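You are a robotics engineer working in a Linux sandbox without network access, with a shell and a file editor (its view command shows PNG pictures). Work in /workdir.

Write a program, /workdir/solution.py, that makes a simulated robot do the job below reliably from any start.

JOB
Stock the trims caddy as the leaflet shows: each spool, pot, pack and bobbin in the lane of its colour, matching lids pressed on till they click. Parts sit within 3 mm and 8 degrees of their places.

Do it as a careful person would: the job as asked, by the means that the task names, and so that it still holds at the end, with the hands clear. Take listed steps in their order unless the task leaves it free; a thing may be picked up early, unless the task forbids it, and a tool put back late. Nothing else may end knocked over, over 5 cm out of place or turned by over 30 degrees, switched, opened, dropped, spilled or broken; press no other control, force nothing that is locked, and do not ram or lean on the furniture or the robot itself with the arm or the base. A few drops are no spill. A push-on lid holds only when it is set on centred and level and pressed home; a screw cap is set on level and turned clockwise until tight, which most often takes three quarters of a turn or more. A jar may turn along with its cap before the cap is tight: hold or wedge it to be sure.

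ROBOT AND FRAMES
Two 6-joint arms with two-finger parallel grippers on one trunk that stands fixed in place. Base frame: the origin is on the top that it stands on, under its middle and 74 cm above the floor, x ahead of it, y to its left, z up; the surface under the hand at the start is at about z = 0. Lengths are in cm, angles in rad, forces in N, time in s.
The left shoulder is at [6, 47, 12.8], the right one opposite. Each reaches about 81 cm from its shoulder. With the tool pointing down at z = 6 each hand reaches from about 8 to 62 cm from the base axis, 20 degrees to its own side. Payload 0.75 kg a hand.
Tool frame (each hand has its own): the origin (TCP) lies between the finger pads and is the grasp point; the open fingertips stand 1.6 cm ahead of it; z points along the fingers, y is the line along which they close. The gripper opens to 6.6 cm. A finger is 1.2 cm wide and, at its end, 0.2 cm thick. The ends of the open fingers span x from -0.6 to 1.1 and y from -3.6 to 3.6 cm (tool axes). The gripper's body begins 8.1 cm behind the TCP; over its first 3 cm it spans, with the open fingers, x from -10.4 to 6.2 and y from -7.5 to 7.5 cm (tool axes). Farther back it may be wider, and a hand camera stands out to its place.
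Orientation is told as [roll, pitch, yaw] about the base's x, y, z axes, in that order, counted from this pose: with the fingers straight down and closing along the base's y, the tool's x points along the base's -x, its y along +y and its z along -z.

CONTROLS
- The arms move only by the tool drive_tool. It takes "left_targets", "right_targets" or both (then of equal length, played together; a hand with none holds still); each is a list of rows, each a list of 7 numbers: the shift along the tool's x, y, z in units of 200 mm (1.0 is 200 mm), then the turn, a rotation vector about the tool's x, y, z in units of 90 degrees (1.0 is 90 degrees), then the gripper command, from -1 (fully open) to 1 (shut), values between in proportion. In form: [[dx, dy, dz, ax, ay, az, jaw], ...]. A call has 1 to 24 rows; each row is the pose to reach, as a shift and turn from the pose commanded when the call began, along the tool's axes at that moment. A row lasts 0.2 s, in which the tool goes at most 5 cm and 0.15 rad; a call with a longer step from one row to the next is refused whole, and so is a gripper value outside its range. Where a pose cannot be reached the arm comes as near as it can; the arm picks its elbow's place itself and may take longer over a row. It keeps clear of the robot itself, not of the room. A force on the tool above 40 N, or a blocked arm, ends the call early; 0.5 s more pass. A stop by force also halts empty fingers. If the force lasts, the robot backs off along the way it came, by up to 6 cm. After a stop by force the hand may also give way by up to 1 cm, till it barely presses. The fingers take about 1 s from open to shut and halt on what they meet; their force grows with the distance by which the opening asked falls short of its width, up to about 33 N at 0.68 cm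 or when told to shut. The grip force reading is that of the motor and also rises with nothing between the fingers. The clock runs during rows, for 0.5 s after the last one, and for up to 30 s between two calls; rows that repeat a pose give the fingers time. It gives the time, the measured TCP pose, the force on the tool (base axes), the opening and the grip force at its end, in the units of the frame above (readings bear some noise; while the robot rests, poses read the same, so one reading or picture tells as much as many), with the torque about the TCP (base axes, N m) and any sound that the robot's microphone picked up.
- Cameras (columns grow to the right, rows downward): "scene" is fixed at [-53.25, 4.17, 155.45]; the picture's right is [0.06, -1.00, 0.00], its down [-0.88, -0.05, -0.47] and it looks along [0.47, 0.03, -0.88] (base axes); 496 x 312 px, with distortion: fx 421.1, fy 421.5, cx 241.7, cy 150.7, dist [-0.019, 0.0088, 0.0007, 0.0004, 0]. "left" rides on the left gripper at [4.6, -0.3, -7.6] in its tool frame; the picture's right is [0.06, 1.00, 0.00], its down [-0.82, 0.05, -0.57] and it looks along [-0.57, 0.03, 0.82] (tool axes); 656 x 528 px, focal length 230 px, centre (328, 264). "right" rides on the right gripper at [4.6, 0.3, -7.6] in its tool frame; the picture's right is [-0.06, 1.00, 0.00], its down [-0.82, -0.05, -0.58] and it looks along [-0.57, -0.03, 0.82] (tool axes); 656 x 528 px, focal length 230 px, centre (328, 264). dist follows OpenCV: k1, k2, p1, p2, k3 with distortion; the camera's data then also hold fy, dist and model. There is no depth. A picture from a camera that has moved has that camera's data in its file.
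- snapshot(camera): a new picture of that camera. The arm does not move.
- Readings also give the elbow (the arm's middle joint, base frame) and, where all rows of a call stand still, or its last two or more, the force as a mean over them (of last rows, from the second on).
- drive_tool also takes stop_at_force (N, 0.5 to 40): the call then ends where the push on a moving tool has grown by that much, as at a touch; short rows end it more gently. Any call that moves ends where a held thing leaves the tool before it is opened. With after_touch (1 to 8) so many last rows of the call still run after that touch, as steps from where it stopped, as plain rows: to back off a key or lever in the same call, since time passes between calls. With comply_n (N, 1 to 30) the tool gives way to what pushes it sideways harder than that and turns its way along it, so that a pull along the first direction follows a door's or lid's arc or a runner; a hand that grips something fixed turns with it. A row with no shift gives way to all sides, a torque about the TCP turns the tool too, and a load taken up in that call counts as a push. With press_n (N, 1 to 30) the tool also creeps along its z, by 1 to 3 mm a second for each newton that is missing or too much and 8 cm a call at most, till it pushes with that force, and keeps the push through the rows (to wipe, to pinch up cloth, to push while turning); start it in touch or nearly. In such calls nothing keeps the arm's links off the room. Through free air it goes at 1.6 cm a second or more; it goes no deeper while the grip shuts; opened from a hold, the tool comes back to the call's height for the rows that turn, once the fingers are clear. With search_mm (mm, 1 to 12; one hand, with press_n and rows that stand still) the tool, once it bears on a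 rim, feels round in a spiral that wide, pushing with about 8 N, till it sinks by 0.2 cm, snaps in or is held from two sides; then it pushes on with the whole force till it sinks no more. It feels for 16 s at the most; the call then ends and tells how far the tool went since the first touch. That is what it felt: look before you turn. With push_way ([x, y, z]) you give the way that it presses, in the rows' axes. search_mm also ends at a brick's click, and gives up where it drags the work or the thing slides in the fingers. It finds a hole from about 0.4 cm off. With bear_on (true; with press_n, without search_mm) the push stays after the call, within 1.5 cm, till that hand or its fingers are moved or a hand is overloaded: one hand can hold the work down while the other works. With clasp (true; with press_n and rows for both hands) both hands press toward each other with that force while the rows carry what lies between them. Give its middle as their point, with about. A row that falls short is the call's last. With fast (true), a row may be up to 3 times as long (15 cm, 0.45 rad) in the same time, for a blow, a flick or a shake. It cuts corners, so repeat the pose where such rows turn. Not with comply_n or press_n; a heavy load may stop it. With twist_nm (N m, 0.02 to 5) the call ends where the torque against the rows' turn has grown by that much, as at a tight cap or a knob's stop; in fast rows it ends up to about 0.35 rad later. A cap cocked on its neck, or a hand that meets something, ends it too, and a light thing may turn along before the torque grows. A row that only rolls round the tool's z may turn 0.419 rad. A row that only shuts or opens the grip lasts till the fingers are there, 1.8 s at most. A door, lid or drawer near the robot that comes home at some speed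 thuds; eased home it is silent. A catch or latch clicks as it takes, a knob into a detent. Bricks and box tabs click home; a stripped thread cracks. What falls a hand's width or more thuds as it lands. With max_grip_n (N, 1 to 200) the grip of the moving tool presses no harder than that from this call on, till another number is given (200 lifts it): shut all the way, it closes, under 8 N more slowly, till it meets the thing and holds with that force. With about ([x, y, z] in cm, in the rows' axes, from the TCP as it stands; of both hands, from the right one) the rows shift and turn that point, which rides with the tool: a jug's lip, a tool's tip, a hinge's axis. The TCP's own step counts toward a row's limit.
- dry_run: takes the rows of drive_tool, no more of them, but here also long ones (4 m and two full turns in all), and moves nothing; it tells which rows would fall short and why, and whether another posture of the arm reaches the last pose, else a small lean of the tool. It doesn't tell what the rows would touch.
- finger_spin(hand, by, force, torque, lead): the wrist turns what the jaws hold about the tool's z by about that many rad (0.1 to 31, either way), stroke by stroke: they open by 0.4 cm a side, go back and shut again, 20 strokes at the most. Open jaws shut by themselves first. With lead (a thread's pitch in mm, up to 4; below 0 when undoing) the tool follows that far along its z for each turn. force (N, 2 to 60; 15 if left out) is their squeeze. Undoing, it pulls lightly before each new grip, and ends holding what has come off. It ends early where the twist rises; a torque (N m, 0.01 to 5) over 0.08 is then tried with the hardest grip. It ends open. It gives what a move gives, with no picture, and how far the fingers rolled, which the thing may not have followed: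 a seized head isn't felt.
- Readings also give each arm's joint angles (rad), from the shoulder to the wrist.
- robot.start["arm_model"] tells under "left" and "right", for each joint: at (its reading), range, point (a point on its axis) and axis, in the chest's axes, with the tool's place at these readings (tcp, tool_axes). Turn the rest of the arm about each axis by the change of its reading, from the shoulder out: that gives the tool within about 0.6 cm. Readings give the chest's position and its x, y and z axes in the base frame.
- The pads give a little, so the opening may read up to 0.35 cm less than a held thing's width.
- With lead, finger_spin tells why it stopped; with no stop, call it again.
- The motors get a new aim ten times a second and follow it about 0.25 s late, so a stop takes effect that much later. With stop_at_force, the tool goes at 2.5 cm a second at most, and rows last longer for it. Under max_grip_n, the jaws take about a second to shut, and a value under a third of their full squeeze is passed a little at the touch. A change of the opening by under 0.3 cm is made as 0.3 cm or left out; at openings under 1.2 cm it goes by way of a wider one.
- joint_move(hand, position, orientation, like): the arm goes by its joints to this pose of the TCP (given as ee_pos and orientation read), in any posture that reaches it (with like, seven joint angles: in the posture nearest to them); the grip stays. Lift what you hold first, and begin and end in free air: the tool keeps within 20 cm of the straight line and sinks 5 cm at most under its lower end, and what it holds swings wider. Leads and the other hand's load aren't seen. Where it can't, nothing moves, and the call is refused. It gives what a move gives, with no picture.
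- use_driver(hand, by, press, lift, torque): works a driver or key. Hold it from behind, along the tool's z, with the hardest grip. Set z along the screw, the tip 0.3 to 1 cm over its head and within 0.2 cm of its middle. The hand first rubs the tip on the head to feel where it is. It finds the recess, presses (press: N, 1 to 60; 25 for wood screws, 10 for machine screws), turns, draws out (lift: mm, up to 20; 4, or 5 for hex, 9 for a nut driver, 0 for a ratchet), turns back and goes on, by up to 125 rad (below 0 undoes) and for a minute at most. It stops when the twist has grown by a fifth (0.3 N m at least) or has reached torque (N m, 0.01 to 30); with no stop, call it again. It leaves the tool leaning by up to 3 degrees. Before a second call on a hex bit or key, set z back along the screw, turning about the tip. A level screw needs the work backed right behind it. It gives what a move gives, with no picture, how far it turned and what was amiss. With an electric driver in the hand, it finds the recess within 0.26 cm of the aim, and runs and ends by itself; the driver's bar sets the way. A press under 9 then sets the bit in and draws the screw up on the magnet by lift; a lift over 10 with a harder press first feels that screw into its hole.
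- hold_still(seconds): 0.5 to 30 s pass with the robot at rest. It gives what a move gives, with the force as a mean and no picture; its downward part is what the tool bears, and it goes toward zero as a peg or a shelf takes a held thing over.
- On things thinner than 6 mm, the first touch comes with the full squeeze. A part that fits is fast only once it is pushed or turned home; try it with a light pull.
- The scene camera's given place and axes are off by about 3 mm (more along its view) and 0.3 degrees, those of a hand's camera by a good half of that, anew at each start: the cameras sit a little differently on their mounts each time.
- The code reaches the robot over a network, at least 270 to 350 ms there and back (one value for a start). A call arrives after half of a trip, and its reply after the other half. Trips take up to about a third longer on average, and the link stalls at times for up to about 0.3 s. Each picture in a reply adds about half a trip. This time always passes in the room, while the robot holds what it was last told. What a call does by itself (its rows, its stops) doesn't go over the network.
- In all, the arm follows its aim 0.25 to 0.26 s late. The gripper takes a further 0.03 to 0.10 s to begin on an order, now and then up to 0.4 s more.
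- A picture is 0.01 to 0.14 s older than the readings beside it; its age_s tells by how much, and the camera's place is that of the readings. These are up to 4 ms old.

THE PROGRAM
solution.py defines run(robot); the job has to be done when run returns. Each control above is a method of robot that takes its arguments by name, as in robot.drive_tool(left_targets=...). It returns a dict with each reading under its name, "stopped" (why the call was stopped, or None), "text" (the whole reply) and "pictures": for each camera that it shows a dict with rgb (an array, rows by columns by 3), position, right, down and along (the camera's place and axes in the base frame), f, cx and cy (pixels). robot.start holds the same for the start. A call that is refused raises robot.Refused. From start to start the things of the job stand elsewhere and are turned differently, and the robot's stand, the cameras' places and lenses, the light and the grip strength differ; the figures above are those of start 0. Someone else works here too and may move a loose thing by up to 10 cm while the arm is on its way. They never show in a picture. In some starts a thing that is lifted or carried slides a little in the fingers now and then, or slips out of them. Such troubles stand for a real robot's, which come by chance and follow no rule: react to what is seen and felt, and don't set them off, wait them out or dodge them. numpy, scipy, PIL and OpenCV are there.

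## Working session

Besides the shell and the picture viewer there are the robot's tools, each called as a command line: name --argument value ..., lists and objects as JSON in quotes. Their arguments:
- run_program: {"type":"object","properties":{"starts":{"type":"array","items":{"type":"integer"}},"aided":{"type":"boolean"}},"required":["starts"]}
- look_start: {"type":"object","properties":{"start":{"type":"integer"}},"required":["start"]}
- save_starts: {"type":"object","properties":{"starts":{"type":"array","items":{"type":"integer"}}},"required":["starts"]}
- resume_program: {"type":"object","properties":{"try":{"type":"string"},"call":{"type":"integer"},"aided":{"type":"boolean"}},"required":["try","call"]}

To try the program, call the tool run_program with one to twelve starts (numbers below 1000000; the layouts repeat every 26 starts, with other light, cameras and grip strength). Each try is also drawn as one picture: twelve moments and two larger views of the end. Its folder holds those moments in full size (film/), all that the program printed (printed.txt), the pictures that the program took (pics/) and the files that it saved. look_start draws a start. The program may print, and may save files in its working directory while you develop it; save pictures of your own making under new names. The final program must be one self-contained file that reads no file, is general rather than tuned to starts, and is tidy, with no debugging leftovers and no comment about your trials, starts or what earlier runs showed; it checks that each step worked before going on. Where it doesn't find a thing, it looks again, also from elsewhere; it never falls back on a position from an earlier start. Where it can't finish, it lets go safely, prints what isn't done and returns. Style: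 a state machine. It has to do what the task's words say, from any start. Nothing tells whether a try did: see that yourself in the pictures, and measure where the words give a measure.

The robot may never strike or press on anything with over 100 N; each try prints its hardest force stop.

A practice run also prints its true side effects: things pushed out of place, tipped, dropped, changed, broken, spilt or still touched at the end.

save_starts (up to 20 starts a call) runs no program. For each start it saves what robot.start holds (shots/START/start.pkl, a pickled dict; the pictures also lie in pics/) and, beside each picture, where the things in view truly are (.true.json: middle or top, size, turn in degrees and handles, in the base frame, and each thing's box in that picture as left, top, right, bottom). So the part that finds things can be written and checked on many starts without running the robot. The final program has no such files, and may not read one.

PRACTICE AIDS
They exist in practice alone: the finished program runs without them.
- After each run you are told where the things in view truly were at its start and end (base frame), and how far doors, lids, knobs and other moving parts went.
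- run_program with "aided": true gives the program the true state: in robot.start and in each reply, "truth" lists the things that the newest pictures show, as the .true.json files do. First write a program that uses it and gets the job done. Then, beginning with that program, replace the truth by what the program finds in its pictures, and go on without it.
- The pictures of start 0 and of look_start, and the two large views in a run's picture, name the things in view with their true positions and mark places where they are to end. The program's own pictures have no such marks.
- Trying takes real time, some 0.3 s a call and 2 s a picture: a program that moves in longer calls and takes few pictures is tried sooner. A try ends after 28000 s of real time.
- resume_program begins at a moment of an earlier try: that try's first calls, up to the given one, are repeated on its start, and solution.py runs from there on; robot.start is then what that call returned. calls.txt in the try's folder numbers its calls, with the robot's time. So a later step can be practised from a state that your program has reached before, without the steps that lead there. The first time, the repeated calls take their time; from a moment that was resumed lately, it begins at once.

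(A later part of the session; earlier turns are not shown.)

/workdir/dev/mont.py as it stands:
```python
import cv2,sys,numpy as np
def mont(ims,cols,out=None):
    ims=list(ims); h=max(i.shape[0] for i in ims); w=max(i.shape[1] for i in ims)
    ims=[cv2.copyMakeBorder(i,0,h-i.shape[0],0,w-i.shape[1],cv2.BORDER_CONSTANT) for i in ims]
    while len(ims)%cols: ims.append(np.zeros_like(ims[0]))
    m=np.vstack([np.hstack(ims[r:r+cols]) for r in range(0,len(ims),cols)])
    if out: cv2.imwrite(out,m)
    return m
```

```bash
cd /workdir; cat > dev/fitcaddy.py <<'E'
import cv2,numpy as np,json,sys
from scipy.optimize import least_squares
from scipy.ndimage import map_coordinates
from scipy.spatial.transform import Rotation as Rot
sys.path.insert(0,'dev')
from mont import mont
f=230.1
P0=dict(pitch=8.3,lw=3.42,ll=10.2,ry=0.8,ro=2.48,ri=2.08,rh=1.0,sy=-4.7,sox=3.12,soy=1.3,six=2.75,siy=0.92,sh=1.1,piny=-8.4,pinh=1.6,pinr=.25,pegy=7.6,pegh=4.0,pegr=.35,th=1.4,ly=0.)
names=list(P0)
def rect(cx,cy,hx,hy,z,n=10):
    out=[]
    s=np.linspace(-.85,.85,n)
    for a,b,N in(((hx,0),(0,hy),(1,0)),((-hx,0),(0,hy),(-1,0)),((0,hy),(hx,0),(0,1)),((0,-hy),(hx,0),(0,-1))):
        for t in s: out.append([cx+a[0]+t*b[0],cy+a[1]+t*b[1],z,N[0],N[1],0])
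    return np.array(out)
def circ(cx,cy,r,z,n=40):
    a=np.arange(n)*2*np.pi/n
    return np.c_[cx+r*np.cos(a),cy+r*np.sin(a),0*a+z,np.cos(a),np.sin(a),0*a]
def model(p):
    E=[];sg=[]
    def add(e,s): E.append(e); sg.extend([s]*len(e))
    add(rect(0,0,12.5,10.5,0,25),(1,3))
    for k in(-1,0,1):
        x=k*p['pitch']
        add(rect(x,p['ly'],p['lw'],p['ll'],0,20),(-1,k+1))
        add(circ(x,p['ry'],p['ro'],p['rh']),(1,k+1)); add(circ(x,p['ry'],p['ri'],p['rh']),(-1,k+1))
        add(rect(x,p['sy'],p['sox'],p['soy'],p['sh']),(1,k+1)); add(rect(x,p['sy'],p['six'],p['siy'],p['sh']),(-1,k+1))
    return np.vstack(E),np.array(sg)
def proj(X,c):
    R=Rot.from_rotvec(c[:3]).as_matrix(); Y=(X-c[3:])@R.T
    return Y[:,:2]/Y[:,2:]*f+[327.5,263.5],Y[:,2]
if __name__=='__main__':
  files=[f'runs/005_start0/pics/0{n}_left' for n in(25,27,29,32,34)]
  ims=[cv2.imread(x+'.png')[...,::-1].astype(np.float32) for x in files]
  Rc=Rot.from_euler('z',-3,degrees=True).as_matrix(); tc=np.array([25.2,10.7,1.4])
  cams=[]
  for x in files:
    j=json.load(open(x+'.json')); R=np.array([j['right'],j['down'],j['along']])@Rc
    cams.append(np.r_[Rot.from_matrix(R).as_rotvec(),Rc.T@(np.array(j['position'])-tc)])
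  Rt=np.array([[-0.03631811,0.99925811,0.01281477],[0.96104607,0.03140777,0.2745979],[0.2739917,0.02228846,-0.96147375]])
  dR=Rt@Rot.from_rotvec(cams[3][:3]).as_matrix().T; dt=Rt@(np.array([-4.70,-1.48,19.27])-cams[3][3:])
  for c in cams:
    R=dR@Rot.from_rotvec(c[:3]).as_matrix(); c[3:]+=R.T@dt; c[:3]=Rot.from_matrix(R).as_rotvec()
  p=dict(P0)
  fm=np.zeros((528,656),np.uint8)
  cv2.fillPoly(fm,[np.array([[0,230],[110,232],[255,198],[260,230],[175,470],[120,528],[0,528]]),np.array([[656,255],[520,255],[398,208],[393,240],[470,460],[520,528],[656,528]])],1)
  for it,L in enumerate([12,12,8,8,6,4,3,3,2,2,2,2]):
    E,sg=model(p); obs=[]
    for im,c in zip(ims,cams):
        T=np.c_[-E[:,4],E[:,3],E[:,5]]
        u,z=proj(E[:,:3],c); t=proj(E[:,:3]+.01*T,c)[0]-u; n=np.c_[t[:,1],-t[:,0]]; n/=np.linalg.norm(n,axis=1)[:,None]
        n*=np.sign(((proj(E[:,:3]+.01*E[:,3:],c)[0]-u)*n).sum(1))[:,None]
        ok=(z>1)&(u[:,0]>8)&(u[:,0]<648)&(u[:,1]>8)&(u[:,1]<500)
        ok[ok]&=fm[u[ok,1].astype(int),u[ok,0].astype(int)]==0
        s=np.arange(-L-1,L+1.01,.25); pts=u[:,None]+s[None,:,None]*n[:,None]
        ch=im[...,1]*1.0+im[...,0]*.0-im[...,2] if it<6 else im[...,1]*1.3+im[...,0]*.4-im[...,2]*1.3
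        ch=cv2.GaussianBlur(ch,(0,0),.7)
        pr=map_coordinates(ch,[pts[...,1],pts[...,0]],order=3,mode='nearest')
        g=-(pr[:,8:]-pr[:,:-8])*sg[:,:1]; k=g.argmax(1); d=s[4:-4][k]
        ok&=(g.max(1)>10)&(k>0)&(k<g.shape[1]-1)
        obs.append((ok,u+d[:,None]*n,n))
    free=[n for n in names if n[:3] not in('pin','peg','th')] if it>=6 else []
    def res(x):
        q=dict(p); q.update(zip(free,x[30:])); E=model(q)[0] if free else E0
        return np.concatenate([((proj(E[ok,:3],x[6*i:6*i+6])[0]-u[ok])*n[ok]).sum(1) for i,(ok,u,n) in enumerate(obs)])
    E0=E
    r=least_squares(res,np.r_[np.concatenate(cams),[p[n] for n in free]],loss='cauchy',f_scale=max(.4,L/6),max_nfev=15)
    cams=[r.x[6*i:6*i+6] for i in range(5)]; p.update(zip(free,r.x[30:]))
    print(it,len(r.fun),np.median(abs(r.fun)))
  print({k:round(float(v),3) for k,v in p.items()})
  import pickle; pickle.dump((cams,p),open('dev/c.pkl','wb'))
  out=[]
  for im,c in zip(ims,cams):
    big=cv2.resize(im[...,::-1].astype(np.uint8),None,fx=3,fy=3,interpolation=cv2.INTER_CUBIC)
    E=model(p)[0]
    E=np.vstack([E,rect(0,0,12.5,10.5,-p['th'],25)]+[circ(k*p['pitch'],p[a+'y'],p[a+'r'],z,12) for k in(-1,0,1) for a in('pin','peg') for z in(0,p[a+'h'])])
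    u,z=proj(E[:,:3],c)
    for a in u[z>1]: cv2.circle(big,tuple(np.round((a+.5)*3-.5).astype(int).tolist()),1,(0,255,0),-1)
    out.append(big)
  cv2.imwrite('v/a.png',out[4][:900,100:1900])
E
python3 dev/fitcaddy.py
```

```text
0 2835 0.4121350353386623
1 2941 0.3218700011360064
2 3064 0.26347941805479763
3 3068 0.25355954921890544
4 3056 0.2554889462507739
5 3056 0.257239816794563
6 3013 0.1587145528618745
7 3014 0.23603272603874526
8 2986 0.236658161918196
9 2985 0.2430372227843193
10 2983 0.2394903220290883
11 2984 0.2384032740137469
{'pitch': 8.275, 'lw': 3.435, 'll': 10.188, 'ry': 0.793, 'ro': 2.461, 'ri': 2.079, 'rh': 1.076, 'sy': -4.653, 'sox': 3.096, 'soy': 1.276, 'six': 2.714, 'siy': 0.9, 'sh': 1.36, 'piny': -8.4, 'pinh': 1.6, 'pinr': 0.25, 'pegy': 7.6, 'pegh': 4.0, 'pegr': 0.35, 'th': 1.4, 'ly': -0.014}
```

View /workdir/v/a.png

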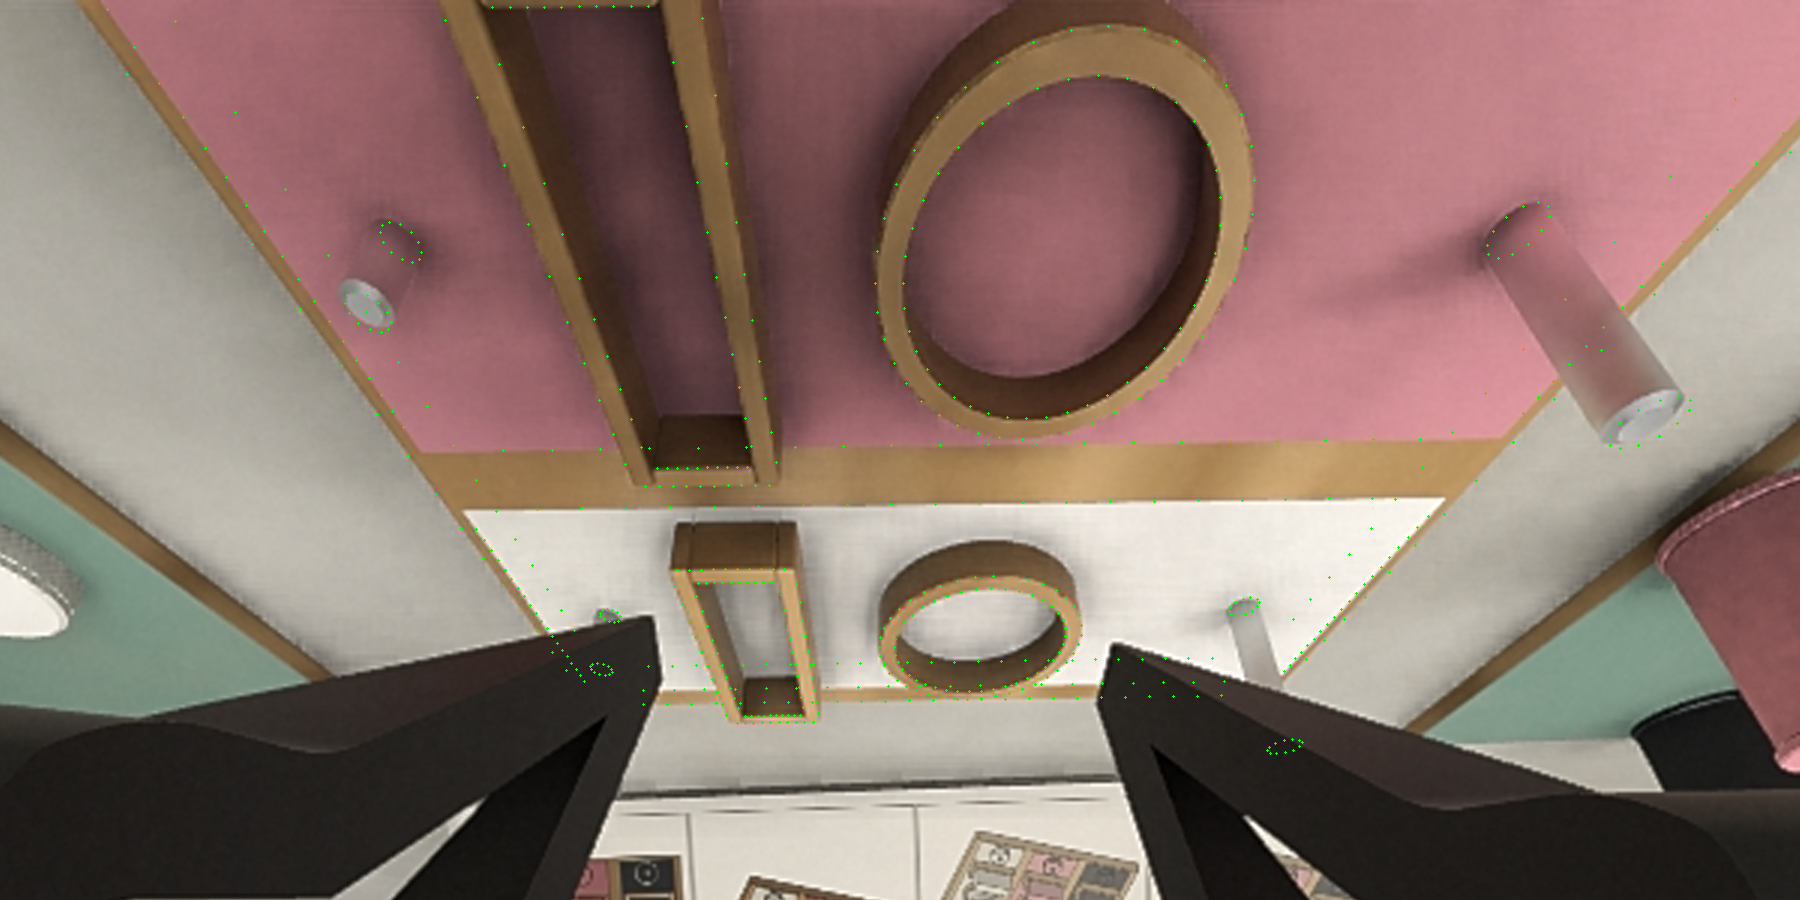

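```bash
cd /workdir; cat > dev/kin0.py <<'E'
import numpy as np, pickle, time
from scipy.spatial.transform import Rotation as Rot
R0=np.diag([-1.,1,-1])
def ori2R(o): return Rot.from_euler('xyz',o).as_matrix()@R0
def rx(a): c,s=np.cos(a),np.sin(a); return np.array([[1,0,0],[0,c,-s],[0,s,c]])
def ry(a): c,s=np.cos(a),np.sin(a); return np.array([[c,0,s],[0,1,0],[-s,0,c]])
def rz(a): c,s=np.cos(a),np.sin(a); return np.array([[c,-s,0],[s,c,0],[0,0,1]])
SH={'left':np.array([6,47,12.8]),'right':np.array([6,-47,12.8])}
SG={'left':np.array([-1,1,1,-1,1,-1]),'right':np.ones(6)}
UP=np.array([5.955,0,30.]); FORE=30.; HAND=19.97
TOOL=np.array([[0,0,1.],[0,1,0],[-1,0,0]])
def fk(side,q,full=False):
    A=rz(q[0]); B=A@ry(q[1]); e=SH[side]+B@UP; C=B@ry(q[2]-np.pi/2); w=e+C[:,0]*FORE
    D=C@rx(q[3]); E=D@ry(q[4]); F=E@rx(q[5]); p=w+F[:,0]*HAND
    if full: return p,F@TOOL,np.array([[0,0,1],A[:,1],A[:,1],C[:,0],D[:,1],E[:,0]]),np.array([SH[side],SH[side],e,w,w,w])
    return p,F@TOOL
def ik(side,p,R):
    w=p-R[:,2]*HAND-SH[side]; q0=np.arctan2(w[1],w[0]); r=np.hypot(w[0],w[1]); d=np.hypot(r,w[2]); L=np.linalg.norm(UP)
    c=(L*L+d*d-FORE**2)/(2*L*d)
    if abs(c)>1: return None
    q1=np.arctan2(r,w[2])-np.arccos(c)-np.arctan2(UP[0],UP[2])
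    e=ry(q1)@UP; q2=np.arctan2(r-e[0],w[2]-e[2])-q1
    M=(rz(q0)@ry(q1+q2-np.pi/2)).T@R@TOOL.T
    q4=np.arccos(np.clip(M[0,0],-1,1)); q3=np.arctan2(M[1,0],-M[2,0]); q5=np.arctan2(M[0,1],M[0,2])
    return np.array([q0,q1,q2,q3,q4,q5])
def qread(side,r): return np.delete(r[side+'_joint angles'],2)*SG[side]
def tool(yaw,tilt,roll=0):
    return rz(np.radians(yaw))@ry(-np.radians(tilt))@R0@rz(np.radians(roll))
LOG=[]
class Arm:
    def __init__(s,robot,side):
        s.robot=robot; s.side=side; s.jaw=-1.; s.take(robot.start); s.pc=s.p.copy(); s.Rc=s.R.copy()
    def take(s,r):
        s.r=r; s.p=np.array(r[s.side+'_ee_pos'],float); s.R=ori2R(r[s.side+'_orientation']); s.q=ik(s.side,s.p,s.R)
    def go(s,p,R=None,jaw=None,step=4.0,hold=0,tag='',**kw):
        R=s.Rc if R is None else R
        if jaw is not None: s.jaw=jaw
        d=s.Rc.T@(np.array(p,float)-s.pc); w=Rot.from_matrix(s.Rc.T@R).as_rotvec()
        n=max(1,int(np.ceil(max(np.linalg.norm(d)/step,np.linalg.norm(w)/0.14))))
        rows=[list(d*(i+1)/n/20)+list(w*(i+1)/n/(np.pi/2))+[s.jaw] for i in range(n)]
        rows+= [rows[-1]]*hold
        r=s.robot.drive_tool(**{s.side+'_targets':rows},**kw); s.take(r)
        s.pc=np.array(p,float); s.Rc=R
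        LOG.append(dict(kind='move',side=s.side,pc=s.pc,Rc=s.Rc,r=r,tag=tag))
        if r['stopped']: print(s.side,tag,r['stopped'])
        return r
    def snap(s,tag=''):
        r=s.robot.snapshot(camera=s.side); LOG.append(dict(kind='snap',side=s.side,r=s.r,pic=r['pictures'][s.side],tag=tag,truth=r.get('truth'))); return r
E
python3 - <<'E'
import sys; sys.path.insert(0,'dev')
from kin0 import *
L=pickle.load(open('runs/006_start0/log.pkl','rb'))
err=[]
for r in L:
    if 't' not in r: continue
    for s in('left','right'):
        q=qread(s,r); p,R=fk(s,q); R1=ori2R(r[s+'_orientation'])
        err.append(np.r_[R.T@(r[s+'_ee_pos']-p),Rot.from_matrix(R.T@R1).as_rotvec(),ik(s,np.array(r[s+'_ee_pos']),R1)-q])
err=np.array(err); np.set_printoptions(precision=4,suppress=True,linewidth=150); print(err.mean(0),err.std(0),abs(err).max(0),sep='\n')
E
cat dev/kin0.py > solution.py; cat >> solution.py <<'E'
def run(robot):
    rng=np.random.default_rng(1)
    A={s:Arm(robot,s) for s in('left','right')}
    cad=[t for t in robot.start['truth'] if t['name']=='trims caddy'][0]['centre']
    for s,sg in(('right',-1),('left',1)):
        a=A[s]; o=A['left' if s=='right' else 'right']
        o.go([28,-sg*36,22],tool(0,0))
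        n=0
        while n<22:
            p=np.array([cad[0]+rng.uniform(-8,6),cad[1]+sg*rng.uniform(-4,12),rng.uniform(13,22)])
            az=np.degrees(np.arctan2(*(p-SH[s])[1::-1]))
            R=tool(az+rng.uniform(-40,40),rng.uniform(-15,30),rng.uniform(-70,70))
            q=ik(s,p,R)
            if q is None or q[2]<.45 or q[4]>2.1 or q[4]<.3 or abs(q[5])>2.8: continue
            if np.linalg.norm(Rot.from_matrix(a.Rc.T@R).as_rotvec())>2.0: continue
            a.go(p,R,tag='big'); a.snap(); n+=1
            if n%4==0:
                a.go(p,R,tag='still',hold=2)
                d=rng.normal(size=3); d/=np.linalg.norm(d)
                for k in (1,2,3,4,3,2,1,0,-1):
                    a.go(p+d*k*.2,R,tag='small')
                a.snap()
    pickle.dump(LOG,open('log.pkl','wb'))
E
```

```text
[-0.0084  0.0025  0.0012  0.0001 -0.0008  0.0001  0.0003 -0.0002  0.0003 -0.0005 -0.0008  0.0008]
[0.022  0.0292 0.0225 0.001  0.0008 0.0012 0.001  0.0007 0.0009 0.0015 0.0009 0.0019]
[0.0674 0.0562 0.0486 0.0026 0.0022 0.0031 0.0026 0.0015 0.002  0.0045 0.003  0.0051]
```

run_program --starts '[4,11]' --aided true

```text
start 4: the program ran to its end; ended at 238 s after 200 calls; force stops 0; side effects: none; picture: runs/007_start4/film.png
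truly, at the start (base frame, cm): trims caddy middle [31.8, -0.8, 2.9], turned -92.0 degrees; black trims spool middle [33.5, 18.9, 3.7], turned -125.0 degrees; black ring pot middle [50.4, -44.4, 2.1], turned -11.0 degrees; black hook tape pack middle [48.6, 11.8, 2.6], turned -66.0 degrees; black plastic bobbin middle [22.2, -39.7, 1.3], turned 9.0 degrees; pink trims spool middle [47.4, 31.2, 3.7], turned -98.0 degrees; pink ring pot middle [44.5, -19.1, 1.7], turned 114.0 degrees; pink hook tape pack middle [25.8, 22.1, 2.9], turned 106.0 degrees; pink plastic bobbin middle [26.7, -22.5, 1.3], turned 167.0 degrees; white trims spool middle [53.3, 20.8, 1.7], turned 84.0 degrees; white ring pot middle [50.4, -33.9, 2.1], turned 112.0 degrees; white hook tape pack middle [32.7, 34.3, 2.9], turned -111.0 degrees; white plastic bobbin middle [30.0, -34.1, 1.3], turned 135.0 degrees; black pot lid middle [36.5, -35.6, 1.3], turned -149.0 degrees; pink pot lid middle [37.1, -43.9, 1.3], turned -105.0 degrees; white pot lid middle [32.0, -23.5, 1.3], turned 171.0 degrees
truly, at the end (base frame, cm): trims caddy middle [31.8, -0.8, 2.9], turned -92.0 degrees; black trims spool middle [33.5, 18.9, 3.7], turned -125.0 degrees; black ring pot middle [50.4, -44.4, 2.1], turned -11.0 degrees; black hook tape pack middle [48.6, 11.8, 2.6], turned -66.0 degrees; black plastic bobbin middle [22.2, -39.7, 1.3], turned 9.0 degrees; pink trims spool middle [47.4, 31.2, 3.7], turned -98.0 degrees; pink ring pot middle [44.5, -19.1, 1.7], turned 114.0 degrees; pink hook tape pack middle [25.8, 22.1, 2.9], turned 106.0 degrees; pink plastic bobbin middle [26.7, -22.5, 1.3], turned 167.0 degrees; white trims spool middle [53.3, 20.8, 1.7], turned 84.0 degrees; white ring pot middle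 [50.4, -33.9, 2.1], turned 112.0 degrees; white hook tape pack middle [32.7, 34.3, 2.9], turned -111.0 degrees; white plastic bobbin middle [30.0, -34.1, 1.3], turned 135.0 degrees; black pot lid middle [36.5, -35.6, 1.3], turned -149.0 degrees; pink pot lid middle [37.1, -43.9, 1.3], turned -105.0 degrees; white pot lid middle [32.0, -23.5, 1.3], turned 171.0 degrees

start 11: the program ran to its end; ended at 231 s after 200 calls; force stops 0; side effects: none; picture: runs/007_start11/film.png
truly, at the start (base frame, cm): trims caddy middle [32.0, -0.5, 2.9], turned -90.0 degrees; black trims spool middle [38.6, 31.0, 3.7], turned -157.0 degrees; black ring pot middle [29.8, -17.9, 2.5], turned 162.0 degrees; black hook tape pack middle [43.3, 17.1, 2.6], turned 70.0 degrees; black plastic bobbin middle [22.9, -38.3, 1.3], turned 87.0 degrees; pink trims spool middle [24.6, 14.8, 2.6], turned 10.0 degrees; pink ring pot middle [44.0, -20.8, 2.5], turned 90.0 degrees; pink hook tape pack middle [26.3, 28.8, 2.9], turned 161.0 degrees; pink plastic bobbin middle [21.3, -22.4, 1.0], turned 55.0 degrees; white trims spool middle [36.0, 23.1, 3.7], turned 9.0 degrees; white ring pot middle [44.0, -28.0, 2.5], turned 90.0 degrees; white hook tape pack middle [27.8, 39.6, 2.9], turned 7.0 degrees; white plastic bobbin middle [24.2, -29.2, 1.3], turned 35.0 degrees; black pot lid middle [32.4, -27.2, 1.3], turned -11.0 degrees; pink pot lid middle [35.5, -35.2, 1.3], turned 90.0 degrees; white pot lid middle [37.3, -17.9, 1.3], turned -115.0 degrees
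truly, at the end (base frame, cm): trims caddy middle [32.0, -0.5, 2.9], turned -90.0 degrees; black trims spool middle [38.6, 31.0, 3.7], turned -157.0 degrees; black ring pot middle [29.8, -17.9, 2.5], turned 162.0 degrees; black hook tape pack middle [43.3, 17.1, 2.6], turned 70.0 degrees; black plastic bobbin middle [22.9, -38.3, 1.3], turned 87.0 degrees; pink trims spool middle [24.6, 14.8, 2.6], turned 10.0 degrees; pink ring pot middle [44.0, -20.8, 2.5], turned 90.0 degrees; pink plastic bobbin middle [21.3, -22.4, 1.0], turned 55.0 degrees; white trims spool middle [36.0, 23.1, 3.7], turned 9.0 degrees; white ring pot middle [44.0, -28.0, 2.5], turned 90.0 degrees; white plastic bobbin middle [24.2, -29.2, 1.3], turned 35.0 degrees; black pot lid middle [32.4, -27.2, 1.3], turned -11.0 degrees; pink pot lid middle [35.5, -35.2, 1.3], turned 90.0 degrees; white pot lid middle [37.3, -17.9, 1.3], turned -115.0 degrees; pot board middle [35.5, -28.0, 0.4], turned -90.0 degrees; spool board middle [35.1, 30.0, 0.4], turned -91.0 degrees
```

```bash
ls -la --time-style=full-iso /workdir/runs/*/solution.py /workdir/runs/*/log.pkl | tail -8
```

```text
-rw-r--r-- 1 agent agent 14650891 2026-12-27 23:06:47.020677060 +0000 /workdir/runs/005_start0/log.pkl
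-rw-r--r-- 1 agent agent     1792 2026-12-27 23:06:22.874375979 +0000 /workdir/runs/005_start0/solution.py
-rw-r--r-- 1 agent agent 16671437 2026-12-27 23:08:40.060681191 +0000 /workdir/runs/006_start0/log.pkl
-rw-r--r-- 1 agent agent     2455 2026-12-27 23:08:05.787142055 +0000 /workdir/runs/006_start0/solution.py
-rw-r--r-- 1 agent agent 56898603 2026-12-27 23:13:27.840691709 +0000 /workdir/runs/007_start11/log.pkl
-rw-r--r-- 1 agent agent     3878 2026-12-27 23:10:54.150578880 +0000 /workdir/runs/007_start11/solution.py
-rw-r--r-- 1 agent agent 56916110 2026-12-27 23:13:27.920691712 +0000 /workdir/runs/007_start4/log.pkl
-rw-r--r-- 1 agent agent     3878 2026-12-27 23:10:53.982999670 +0000 /workdir/runs/007_start4/solution.py
```

```bash
cd /workdir; python3 - <<'E'
import sys; sys.path.insert(0,'dev')
from kin0 import *
np.set_printoptions(precision=1,suppress=True,linewidth=170,formatter={'float':lambda x:f'{x:6.1f}'})
L=pickle.load(open('runs/007_start4/log.pkl','rb'))
prev=None;n=0
for e in L:
    if e['kind']!='move' or e['side']!='right': continue
    s=e['side']; r=e['r']
    qc=ik(s,e['pc'],e['Rc']); q=ik(s,np.array(r[s+'_ee_pos']),ori2R(r[s+'_orientation']))
    if prev is not None and n<42: print(e['tag'][:3],'dqc',1000*(qc-prev[0]),'err',1000*(q-qc),'dp(mm)',10*(np.array(r[s+'_ee_pos'])-e['pc']),'F',np.array(r[s+'_wrist_force']))
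    prev=(qc,q); n+=1
E
```

```text
big dqc [ 105.9  147.5 -312.2 -219.5  -89.2 1678.3] err [   0.1   -3.7    3.8   -1.8   -0.2   -2.2] dp(mm) [  -0.2   -0.9    0.7] F [  -3.6   -5.9   -1.6]
big dqc [ -32.8  -27.4   89.6  239.0  334.3 -1047.2] err [  -3.0   13.9  -13.6   -6.2    3.4    3.3] dp(mm) [   3.6    1.0   -2.4] F [   2.0    2.6   -0.2]
big dqc [ 135.1   50.0 -217.2  -47.1 -102.3 1671.7] err [   4.7   -7.6   15.7   -9.0   -5.3    6.5] dp(mm) [  -1.4   -1.8   -1.0] F [  -1.9   -5.6   -3.2]
sti dqc [   0.0    0.0    0.0    0.0    0.0    0.0] err [   6.1   -4.8   11.3   -8.9   -3.6    5.9] dp(mm) [  -1.8   -0.9   -1.0] F [  -1.4   -2.5   -0.4]
sma dqc [   2.2   -7.3   12.1   -0.3   -4.7    2.4] err [   3.9    2.5   -0.5   -8.7    0.7    3.5] dp(mm) [  -0.1    0.2   -1.0] F [   0.6    1.9    0.6]
sma dqc [   2.2   -7.2   11.9   -0.3   -4.6    2.4] err [   2.3    9.2  -11.3   -8.7    4.8    3.8] dp(mm) [   1.2    1.4   -1.0] F [   1.2    4.2    3.0]
sma dqc [   2.2   -7.1   11.8   -0.3   -4.5    2.4] err [   2.8   16.6  -11.4   -9.2    6.4    2.7] dp(mm) [   1.1    1.6   -4.7] F [   3.8    5.1    1.6]
sma dqc [   2.2   -7.1   11.6   -0.3   -4.4    2.4] err [   3.2   22.3  -11.8   -7.6    7.4    3.5] dp(mm) [   0.8    2.0   -7.4] F [   2.5    7.5    2.2]
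sma dqc [  -2.2    7.1  -11.6    0.3    4.4   -2.4] err [   6.0   14.7    0.2   -7.9    3.0    6.5] dp(mm) [  -1.2    0.9   -7.4] F [   0.5    2.7    1.0]
sma dqc [  -2.2    7.1  -11.8    0.3    4.5   -2.4] err [   5.5    8.9    6.7   -9.7    0.2    5.9] dp(mm) [  -1.0   -0.2   -6.5] F [  -1.6   -3.8   -3.0]
sma dqc [  -2.2    7.2  -11.9    0.3    4.6   -2.4] err [   5.3    0.4    6.4   -9.0   -2.0    5.1] dp(mm) [  -1.0   -0.3   -2.1] F [  -2.2   -5.9   -3.4]
sma dqc [  -2.2    7.3  -12.1    0.3    4.7   -2.4] err [   7.2   -6.4   11.3   -9.0   -3.0    6.9] dp(mm) [  -2.4   -0.9   -0.2] F [  -2.8   -6.5   -3.0]
sma dqc [  -2.2    7.4  -12.3    0.3    4.8   -2.4] err [   6.5   -5.5    8.2   -8.9   -0.9    6.1] dp(mm) [  -2.0   -0.9    0.3] F [  -3.1   -6.6   -2.3]
big dqc [-169.3  -46.5   27.5  -59.0   12.9 -914.6] err [   1.2   12.2    7.2   -2.5   -2.5    6.0] dp(mm) [   0.1    0.3   -8.3] F [   3.0    4.3    1.1]
big dqc [ 144.5  -78.0  133.1   89.1  121.3  124.9] err [   5.3   22.0  -26.8  -12.0   12.9    2.9] dp(mm) [   1.8    3.7   -1.8] F [   4.1    7.7    1.0]
big dqc [ -18.5  -99.6  222.6 -214.0 -496.4  371.8] err [   3.4   20.5  -14.1    5.6   15.9   -5.6] dp(mm) [  -1.5    2.3   -6.1] F [   2.2    6.7    2.1]
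big dqc [-267.8  372.4 -530.2  296.6  719.7 -419.0] err [   1.4  -12.5   16.9   -7.5   -9.8    0.7] dp(mm) [  -0.5   -1.7    1.0] F [  -6.0   -5.9   -2.0]
sti dqc [   0.0    0.0    0.0    0.0    0.0    0.0] err [   2.1   -8.4    8.1   -5.7   -1.7   -2.0] dp(mm) [  -0.9   -1.2    1.7] F [  -5.4   -6.6   -2.9]
sma dqc [   0.0   -9.9   16.1   -0.2   -6.3   -0.5] err [   1.2    1.8    0.4   -3.9    0.9   -1.0] dp(mm) [   0.0   -0.3   -0.9] F [   3.4    3.0    2.4]
sma dqc [   0.0   -9.7   15.8   -0.1   -6.1   -0.5] err [   1.6   10.6   -4.2   -4.2    2.2    0.6] dp(mm) [   0.6    0.5   -3.8] F [   4.2    5.0    2.3]
sma dqc [   0.0   -9.5   15.4   -0.1   -5.9   -0.4] err [   0.9   18.5   -1.4   -3.3    2.1    0.5] dp(mm) [   0.6    0.3   -8.2] F [   5.8    6.6    1.8]
sma dqc [   0.0   -9.4   15.1   -0.1   -5.7   -0.4] err [   0.8   21.1   -5.5   -3.0    3.2   -1.3] dp(mm) [   1.0    0.8   -8.2] F [   6.8    6.9    1.1]
sma dqc [  -0.0    9.4  -15.1    0.1    5.7    0.4] err [   1.4   11.4    8.5   -4.3   -2.7   -1.2] dp(mm) [  -0.2   -0.5   -7.6] F [  -2.0   -2.8   -2.4]
sma dqc [  -0.0    9.5  -15.4    0.1    5.9    0.4] err [   0.9    1.6    3.5   -3.4   -1.1   -1.4] dp(mm) [  -0.0   -0.4   -1.7] F [  -5.3   -4.9   -2.6]
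sma dqc [  -0.0    9.7  -15.8    0.1    6.1    0.5] err [   0.8   -5.2    6.8   -2.5   -2.4   -2.6] dp(mm) [  -0.6   -0.8    0.6] F [  -4.7   -6.1   -1.9]
sma dqc [  -0.0    9.9  -16.1    0.2    6.3    0.5] err [   0.8   -2.9    1.4   -2.4    0.8   -2.4] dp(mm) [  -0.3   -0.5    1.0] F [  -5.0   -6.8   -3.0]
sma dqc [  -0.0   10.0  -16.5    0.2    6.5    0.5] err [   0.7   -5.1    7.6   -2.5   -3.2   -2.8] dp(mm) [  -0.5   -0.7    0.3] F [  -5.2   -6.0   -3.2]
big dqc [ 276.7 -197.9  212.9 -159.1 -143.2 -1322.1] err [  -1.7   19.1   -7.9   -3.0    6.1    3.8] dp(mm) [   1.9    0.8   -6.3] F [   2.9    6.1    0.7]
big dqc [-182.5 -256.1  451.5  -65.4 -623.4  415.7] err [   2.2   16.3   -0.3   -0.5    1.4   -2.6] dp(mm) [  -0.3    1.2   -7.5] F [   3.6    4.8    1.2]
big dqc [ 138.9   -6.3   75.8  244.0    6.1 -301.3] err [   5.0    1.9    5.2  -15.4  -11.8   11.9] dp(mm) [   1.0    0.5   -2.3] F [   2.4    4.2    0.7]
big dqc [-139.0  240.0 -491.5 -133.7  326.0   45.9] err [   2.9   -1.0    7.3    0.0   -5.0   -3.7] dp(mm) [  -1.4    0.5   -1.7] F [  -3.3   -5.6   -2.5]
sti dqc [   0.0    0.0    0.0    0.0    0.0    0.0] err [   2.4    5.0   -5.0   -1.6    3.2    0.4] dp(mm) [  -0.3    1.0   -0.9] F [  -3.0   -4.0   -2.1]
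sma dqc [   4.1    1.9   -2.6   -0.7    0.9    4.1] err [  -1.8    3.0   -1.9   -0.9    1.1   -0.7] dp(mm) [   1.1   -0.4   -0.9] F [  -2.7   -5.3   -2.4]
sma dqc [   4.1    1.9   -2.7   -0.7    0.9    4.1] err [  -2.6    1.0    1.7   -0.8   -0.5   -1.4] dp(mm) [   1.1   -1.0   -1.0] F [  -1.8   -2.9   -1.2]
sma dqc [   4.1    1.9   -2.7   -0.7    0.9    4.1] err [  -1.3    0.6    1.8   -2.0    1.6   -0.2] dp(mm) [   0.5   -1.1   -0.9] F [  -2.9   -4.3   -3.3]
sma dqc [   4.1    2.0   -2.8   -0.7    1.0    4.1] err [  -1.9   -0.9    1.2   -1.8    3.7   -1.0] dp(mm) [   0.5   -1.6   -0.0] F [  -4.0   -6.3   -3.2]
sma dqc [  -4.1   -2.0    2.8    0.7   -1.0   -4.1] err [   1.8    0.3   -0.5   -1.5    2.6    2.8] dp(mm) [  -0.7    0.0   -0.0] F [  -2.5   -2.4   -0.5]
sma dqc [  -4.1   -1.9    2.7    0.7   -0.9   -4.1] err [   5.9    3.5   -5.0   -2.9    5.9    5.8] dp(mm) [  -1.9    1.4   -0.2] F [  -0.4    0.9    0.5]
sma dqc [  -4.1   -1.9    2.7    0.7   -0.9   -4.1] err [   4.2    4.9   -6.6   -3.6    5.4    4.2] dp(mm) [  -0.8    1.2   -0.4] F [   1.0    1.3    1.4]
sma dqc [  -4.1   -1.9    2.6    0.7   -0.9   -4.1] err [   3.7    7.8   -6.9   -3.8    5.1    4.6] dp(mm) [  -0.4    1.3   -1.7] F [   2.4    3.8    2.8]
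sma dqc [  -4.2   -1.8    2.5    0.7   -0.9   -4.1] err [   3.8    8.9   -6.3   -5.1    5.9    3.6] dp(mm) [  -0.3    1.1   -2.5] F [   3.0    3.2    2.5]
```

```bash
cd /workdir; cat > dev/kinerr.py <<'E'
import sys; sys.path.insert(0,'dev')
from kin0 import *
from fitcaddy import *
from scipy.optimize import minimize
p=dict(P0); p.update(pitch=8.28,lw=3.44,ry=.8,ro=2.47,ri=2.08,rh=1.1,sy=-4.65,sox=3.1,soy=1.28,six=2.71,siy=.9,sh=1.38)
E,sg=model(p)
fm=np.zeros((528,656),np.uint8)
cv2.fillPoly(fm,[np.array([[0,230],[110,230],[258,196],[264,230],[175,470],[120,528],[0,528]]),np.array([[656,230],[546,230],[398,196],[390,240],[470,460],[520,528],[656,528]])],1)
gx,gy=np.meshgrid(np.arange(-12.2,12.3,.6),np.arange(-10,10.1,.6)); G=np.c_[gx.ravel(),gy.ravel(),0*gx.ravel()]
lab=np.where(abs(G[:,0])<3.44,1,np.where(abs(abs(G[:,0])-8.28)<3.44,np.where(G[:,0]<0,2,3),0))
W=np.vstack([circ(k*8.28,.8,2.28,1.1)[:,:3] for k in(-1,0,1)]+[rect(k*8.28,-4.65,2.9,1.1,1.38)[:,:3] for k in(-1,0,1)])
G=np.vstack([G,W]); lab=np.r_[lab,np.zeros(len(W),int)]
def fit(im,c):
    im=im.astype(np.float32); lg=np.log(cv2.GaussianBlur(im,(0,0),1)+8); a=lg[...,0]-lg[...,1]; b=lg[...,1]-lg[...,2]; l=lg.mean(2)
    m=(l>np.percentile(l,60))&(abs(a)<.15)&(abs(b)<.2); a-=np.median(a[m]); b-=np.median(b[m]); l-=np.median(l[m])
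    wood=(b>.22)&(a>.08); pink=(a>.2)&(b<.1); blk=(l<-.7)&~wood; wh=(l>-.3)&(abs(a)<.1)&(abs(b)<.15)
    maps=np.array([wood*2.,pink,blk,wh*.5],np.float32); maps[:,fm>0]=0
    c=c.copy(); R1=Rot.from_rotvec(c[:3]).as_matrix()
    def pose(x): 
        return np.r_[Rot.from_matrix(Rot.from_rotvec(x[:3]/15).as_matrix()@R1).as_rotvec(),c[3:]+x[3:]]
    x=np.zeros(6)
    for s in(8,3):
        M=np.array([cv2.GaussianBlur(k,(0,0),s) for k in maps])
        def cost(x):
            u,z=proj(G,pose(x)); return -map_coordinates(M,[lab,u[:,1],u[:,0]],order=1).sum()+3*(x[3:]**2).sum()
        x=minimize(cost,x,method='BFGS',options=dict(eps=.02,maxiter=25)).x
    c=pose(x)
    T=np.c_[-E[:,4],E[:,3],E[:,5]]
    ch=cv2.GaussianBlur(im[...,1]*1.1+im[...,0]*.15-im[...,2]*1.2,(0,0),.7)
    for L in(6,4,3,2,2):
        u,z=proj(E[:,:3],c); t=proj(E[:,:3]+.01*T,c)[0]-u; n=np.c_[t[:,1],-t[:,0]]; n/=np.linalg.norm(n,axis=1)[:,None]
        n*=np.sign(((proj(E[:,:3]+.01*E[:,3:],c)[0]-u)*n).sum(1))[:,None]
        ok=(z>1)&(u[:,0]>8)&(u[:,0]<648)&(u[:,1]>8)&(u[:,1]<495)
        ok[ok]&=fm[u[ok,1].astype(int),u[ok,0].astype(int)]==0
        s=np.arange(-L-1,L+1.01,.25); pts=u[:,None]+s[None,:,None]*n[:,None]
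        pr=map_coordinates(ch,[pts[...,1],pts[...,0]],order=3,mode='nearest')
        g=-(pr[:,8:]-pr[:,:-8])*sg[:,:1]; k=g.argmax(1); d=s[4:-4][k]
        ok&=(g.max(1)>8)&(k>0)&(k<g.shape[1]-1); U=u+d[:,None]*n
        r=least_squares(lambda x:((proj(E[ok,:3],x)[0]-U[ok])*n[ok]).sum(1),c,loss='cauchy',f_scale=max(.4,L/6)); c=r.x
    return c,ok.sum(),np.median(abs(r.fun))
if __name__=='__main__':
  np.set_printoptions(suppress=True,linewidth=170,formatter={'float':lambda x:f'{x:6.2f}'})
  out=[]
  for run in sys.argv[1:]:
    L=pickle.load(open(f'runs/{run}/log.pkl','rb'))
    for e in L:
        if e['kind']!='snap': continue
        cad=[t for t in L[0]['r']['truth'] if t['name']=='trims caddy'][0]
        Rc=rz(np.radians(cad['yaw'])); tc=np.array(cad['centre'][:2]+[1.8])
        j=e['pic']; Rr=np.array([j['right'],j['down'],j['along']]); s=e['side']
        c,n,res=fit(j['rgb'],np.r_[Rot.from_matrix(Rr@Rc).as_rotvec(),Rc.T@(j['position']-tc)])
        Rt=Rot.from_rotvec(c[:3]).as_matrix()@Rc.T; pt=Rc@c[3:]+tc
        pr=np.array(e['r'][s+'_ee_pos']); Rtool=ori2R(e['r'][s+'_orientation'])
        D=Rt.T@Rr; ptcp=pt+D@(pr-j['position'])
        out.append(dict(run=run,side=s,p=pr,R=Rtool,pt=ptcp,Rt=D@Rtool,n=n,res=res,r=e['r']))
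        if len(out)<56 and len(out)%2: print(s[0],n,'%.2f'%res,'dp',ptcp-pr,'rot',np.degrees(Rot.from_matrix(D).as_rotvec()),'rot tool',Rtool.T@np.degrees(Rot.from_matrix(D).as_rotvec()),'q',ik(s,pr,Rtool))
  pickle.dump(out,open('dev/kinerr.pkl','wb'))
E
time python3 dev/kinerr.py 007_start4 007_start11
```

```text
r 675 0.25 dp [ -0.48   0.02   0.16] rot [  1.90   1.47  -4.23] rot tool [ -1.14  -2.13   4.22] q [  0.96   0.27   1.49  -0.01   1.40  -0.80]
r 661 0.25 dp [ -0.63   0.08   0.12] rot [  1.58   0.85  -4.09] rot tool [ -1.99  -1.29   3.79] q [  1.03   0.41   1.26   0.00   1.64  -0.17]
r 662 0.26 dp [ -0.61   0.17   0.20] rot [  1.85   1.89  -3.49] rot tool [ -0.94   1.99   3.78] q [  1.17   0.45   1.05  -0.05   1.54   1.50]
r 575 0.29 dp [ -0.72   0.16   0.21] rot [  1.47   1.35  -3.70] rot tool [ -2.04   0.82   3.58] q [  1.14   0.35   1.17  -0.02   1.68   0.71]
r 709 0.24 dp [ -0.45   0.07   0.20] rot [  1.52   0.63  -3.69] rot tool [ -2.41   0.63   3.18] q [  0.85   0.59   0.91   0.07   1.88   0.66]
r 693 0.25 dp [ -0.51   0.02   0.16] rot [  1.75   1.48  -3.56] rot tool [ -1.65  -2.06   3.31] q [  1.13   0.43   1.08  -0.09   1.76  -0.66]
r 674 0.25 dp [ -0.46   0.02   0.24] rot [  1.99   2.37  -4.29] rot tool [ -1.18  -1.81   4.83] q [  1.09   0.15   1.62   0.08   1.13  -0.54]
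r 617 0.25 dp [ -0.48  -0.01   0.23] rot [  2.50   1.50  -3.72] rot tool [ -1.35  -1.86   4.13] q [  0.94   0.40   1.12  -0.04   1.47  -0.51]
r 694 0.25 dp [ -0.41   0.02   0.33] rot [  2.35   2.31  -4.20] rot tool [ -1.72  -0.36   5.05] q [  1.01   0.12   1.67   0.06   0.97   0.38]
r 635 0.25 dp [ -0.36   0.11   0.43] rot [  1.69   2.55  -4.10] rot tool [ -2.01  -1.16   4.56] q [  1.03   0.35   1.31   0.23   1.25  -0.08]
r 702 0.25 dp [ -0.43   0.02   0.14] rot [  1.89   1.33  -3.97] rot tool [ -0.95  -2.49   3.74] q [  0.99   0.62   0.96   0.00   1.66  -0.87]
r 564 0.25 dp [ -0.59   0.12   0.16] rot [  1.84   1.68  -4.07] rot tool [ -2.30   0.58   4.14] q [  1.13   0.42   1.24   0.01   1.45   0.67]
r 623 0.25 dp [ -0.55   0.17   0.20] rot [  1.95   1.28  -3.99] rot tool [ -1.25   1.80   4.07] q [  0.98   0.38   1.24  -0.02   1.49   1.36]
r 696 0.25 dp [ -0.44   0.04   0.35] rot [  2.04   2.12  -4.31] rot tool [ -1.32  -1.65   4.78] q [  0.95   0.13   1.60   0.17   1.17  -0.37]
l 724 0.25 dp [ -0.28   0.07   0.55] rot [ -0.90   0.54   1.20] rot tool [  0.17  -1.10  -1.14] q [ -1.01   0.74   0.58   0.07   1.91   1.07]
l 605 0.24 dp [ -0.27   0.03   0.52] rot [ -1.11   0.42   1.51] rot tool [  1.13  -0.12  -1.55] q [ -0.89   0.40   1.32  -0.01   1.38  -0.45]
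l 659 0.25 dp [ -0.46  -0.08   0.65] rot [ -1.01   0.63   1.35] rot tool [  0.75   0.52  -1.55] q [ -1.17   0.55   0.87   0.05   1.51  -1.35]
l 689 0.25 dp [ -0.35  -0.08   0.58] rot [ -0.86   0.54   1.47] rot tool [  0.44   0.96  -1.44] q [ -1.13   0.54   1.00  -0.01   1.63  -1.70]
l 385 0.24 dp [ -0.32  -0.03   0.51] rot [ -1.42   0.86   1.29] rot tool [  0.97   0.67  -1.74] q [ -1.12   0.70   0.86   0.22   1.34  -1.14]
l 610 0.24 dp [ -0.42  -0.05   0.57] rot [ -1.20   0.77   1.56] rot tool [  0.89   0.64  -1.80] q [ -1.17   0.32   1.48   0.06   1.14  -1.37]
l 643 0.24 dp [ -0.50   0.07   0.67] rot [ -1.34   1.21   1.23] rot tool [  1.09  -0.12  -1.89] q [ -1.27   0.31   1.26   0.14   1.11  -0.65]
l 725 0.25 dp [ -0.42  -0.02   0.62] rot [ -0.95   0.72   1.45] rot tool [  0.84  -0.69  -1.53] q [ -1.11   0.38   1.21  -0.00   1.48   0.18]
l 420 0.25 dp [ -0.33  -0.05   0.69] rot [ -0.84   1.12   1.51] rot tool [  1.00  -0.20  -1.79] q [ -1.12   0.41   1.38  -0.33   0.97  -0.47]
l 660 0.25 dp [ -0.34   0.04   0.64] rot [ -0.77   0.72   1.33] rot tool [  0.16  -1.09  -1.28] q [ -1.11   0.47   1.00   0.01   1.72   1.11]
l 583 0.25 dp [ -0.31   0.04   0.58] rot [ -1.05   0.60   1.42] rot tool [  0.83  -0.73  -1.50] q [ -0.94   0.56   0.99  -0.06   1.48   0.17]
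l 535 0.24 dp [ -0.29   0.09   0.61] rot [ -1.00   0.52   1.51] rot tool [  0.71  -0.80  -1.54] q [ -0.89   0.36   1.23  -0.05   1.49   0.35]
l 596 0.25 dp [ -0.36   0.01   0.58] rot [ -0.73   0.57   1.24] rot tool [ -0.05  -1.09  -1.10] q [ -1.16   0.74   0.61   0.02   1.96   1.23]
r 684 0.25 dp [ -0.33   0.05   0.85] rot [  2.23   0.31  -1.96] rot tool [  0.07  -2.26   1.95] q [  0.96   0.28   1.49  -0.01   1.40  -0.80]
real	0m35.235s
user	0m34.553s
sys	0m0.751s
```

```bash
cd /workdir; cat > dev/kinfit.py <<'E'
import sys; sys.path.insert(0,'dev')
from kin0 import *
from scipy.optimize import least_squares
np.set_printoptions(suppress=True,linewidth=170,formatter={'float':lambda x:f'{x:6.2f}'})
D=pickle.load(open('dev/kinerr.pkl','rb'))
def grav(s,q):
    p,R,ax,pt=fk(s,q,True)
    w=pt[3]; e=pt[2]; f=(w-e)/30
    ms=[(.79,pt[1]+(e-pt[1])*.75,1),(.32,e+f*10.5,2),(.41,e+f*25,3),(.115,w+R[:,2]*4.7,4),(.25,w+R[:,2]*10.9,5),(.6,w+R[:,2]*10.5-R[:,0]*2.4,5)]
    return np.array([sum(np.cross(c-pt[j],[0,0,-m*.0981])@ax[j] for m,c,k in ms if k>=j) for j in range(6)])
for run in sorted({d['run'] for d in D}):
  for s in('right','left'):
    d=[e for e in D if e['run']==run and e['side']==s]
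    Q=[ik(s,e['p'],e['R']) for e in d]; G=[grav(s,q) for q in Q]
    for name,use in(('off+base+tool',range(18)),('off+baseT+toolT',list(range(9))+[12,13,14]),('base+tool',range(6,18)),('+grav',range(22)),('+grav+back',range(26))):
        use=list(use)
        def res(y,prior=True):
            x=np.zeros(26); x[use]=y; o=[]
            for e,q,g in zip(d,Q,G):
                qq=q+np.radians(x[:6]); qq[1:5]+=np.radians(x[18:22]*g[1:5]+x[22:26]*np.tanh(g[1:5]/.05))
                p,R=fk(s,qq); B=Rot.from_rotvec(np.radians(x[9:12])).as_matrix()
                p=p+R@x[12:15]; R=R@Rot.from_rotvec(np.radians(x[15:18])).as_matrix()
                p=B@(p-SH[s])+SH[s]+x[6:9]; R=B@R
                # camera position
                c=np.array([4.6,0,-7.6])
                o.append(np.r_[10*(p+R@c-e['pt']-e['Rt']@c),3*np.degrees(Rot.from_matrix(R@e['Rt'].T).as_rotvec())])
            o=np.array(o)
            return np.r_[o.ravel(),y*.15] if prior else o
        r=least_squares(res,np.zeros(len(use))); o=res(r.x,False); x=np.zeros(26); x[use]=r.x
        print(run,s,name,'rms mm',o[:,:3].std(0),'deg',o[:,3:].std(0)/3)
        if name in('off+baseT+toolT','+grav'): print('    off',x[:6],'base',x[6:12],'tool',x[12:18],'g',x[18:])
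E
python3 dev/kinfit.py
```

```text
007_start11 right off+base+tool rms mm [  0.40   0.33   0.36] deg [  0.08   0.10   0.05]
007_start11 right off+baseT+toolT rms mm [  0.39   0.31   0.45] deg [  0.12   0.15   0.05]
    off [ -0.39  -0.17  -0.48   1.35  -1.15   1.41] base [ -0.56  -0.31   0.03   0.00   0.00   0.00] tool [  0.21   0.04  -0.48   0.00   0.00   0.00] g [  0.00   0.00   0.00   0.00   0.00   0.00   0.00   0.00]
007_start11 right base+tool rms mm [  0.56   0.65   1.21] deg [  0.09   0.25   0.21]
007_start11 right +grav rms mm [  0.41   0.32   0.34] deg [  0.07   0.10   0.05]
    off [ -0.18  -0.16  -0.12   1.09  -1.23   0.71] base [ -0.71  -0.34   0.15  -0.38   0.59  -0.18] tool [  0.20   0.04  -0.57   0.03  -0.16   0.71] g [ -0.04  -0.12  -0.21   0.03   0.00   0.00   0.00   0.00]
007_start11 right +grav+back rms mm [  0.41   0.32   0.34] deg [  0.07   0.09   0.05]
007_start11 left off+base+tool rms mm [  0.59   0.39   0.41] deg [  0.09   0.12   0.08]
007_start11 left off+baseT+toolT rms mm [  0.71   0.44   0.51] deg [  0.12   0.17   0.07]
    off [ -0.49   0.59  -0.18   2.66  -0.93  -0.48] base [ -0.63  -0.37   0.31   0.00   0.00   0.00] tool [  0.00  -0.01  -0.06   0.00   0.00   0.00] g [  0.00   0.00   0.00   0.00   0.00   0.00   0.00   0.00]
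007_start11 left base+tool rms mm [  1.04   0.82   1.88] deg [  0.32   0.15   0.28]
007_start11 left +grav rms mm [  0.59   0.38   0.40] deg [  0.08   0.12   0.07]
    off [ -0.30   0.80   0.62   2.28  -0.82  -0.29] base [ -0.35  -0.36   0.31  -0.39  -0.69  -0.30] tool [ -0.01  -0.01   0.01   0.05  -0.17  -0.29] g [  0.02  -0.12   0.07  -0.05   0.00   0.00   0.00   0.00]
007_start11 left +grav+back rms mm [  0.59   0.38   0.40] deg [  0.08   0.12   0.07]
007_start4 right off+base+tool rms mm [  4.09   4.24   2.80] deg [  0.66   1.13   0.75]
007_start4 right off+baseT+toolT rms mm [  4.13   4.23   2.82] deg [  0.67   1.14   0.76]
    off [  0.08   0.80   0.71   2.48  -2.52   3.72] base [ -0.30  -0.81   0.31   0.00   0.00   0.00] tool [  0.07  -0.16  -0.99   0.00   0.00   0.00] g [  0.00   0.00   0.00   0.00   0.00   0.00   0.00   0.00]
007_start4 right base+tool rms mm [  4.19   4.33   3.15] deg [  0.65   1.18   0.93]
007_start4 right +grav rms mm [  3.90   4.44   2.45] deg [  0.66   1.06   0.77]
    off [  0.00   1.50   6.13   1.96  -2.95   1.85] base [ -0.53  -0.81   0.59  -0.70   0.91   0.04] tool [ -0.02  -0.13  -1.04  -0.08  -0.17   1.85] g [ -0.19  -1.19   3.44   0.25   0.00   0.00   0.00   0.00]
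007_start4 right +grav+back rms mm [  3.48   4.63   2.35] deg [  0.67   0.95   0.78]
007_start4 left off+base+tool rms mm [  2.50   0.51   2.43] deg [  0.34   0.89   0.67]
007_start4 left off+baseT+toolT rms mm [  2.50   0.56   2.44] deg [  0.31   0.91   0.67]
    off [  0.61   0.18  -0.50  -1.15  -0.16  -0.71] base [ -0.62   0.07   0.23   0.00   0.00   0.00] tool [  0.09   0.00  -0.28   0.00   0.00   0.00] g [  0.00   0.00   0.00   0.00   0.00   0.00   0.00   0.00]
007_start4 left base+tool rms mm [  2.63   0.53   2.76] deg [  0.29   0.89   0.67]
007_start4 left +grav rms mm [  2.41   0.44   2.34] deg [  0.37   0.89   0.68]
    off [  0.28  -0.13   2.30  -1.30   0.03  -0.38] base [ -0.34  -0.19  -0.09  -1.32  -0.97   0.27] tool [  0.09   0.03  -0.10  -0.06   0.10  -0.38] g [  0.11  -0.50   0.87   0.52   0.00   0.00   0.00   0.00]
007_start4 left +grav+back rms mm [  2.41   0.44   2.33] deg [  0.37   0.89   0.68]
```

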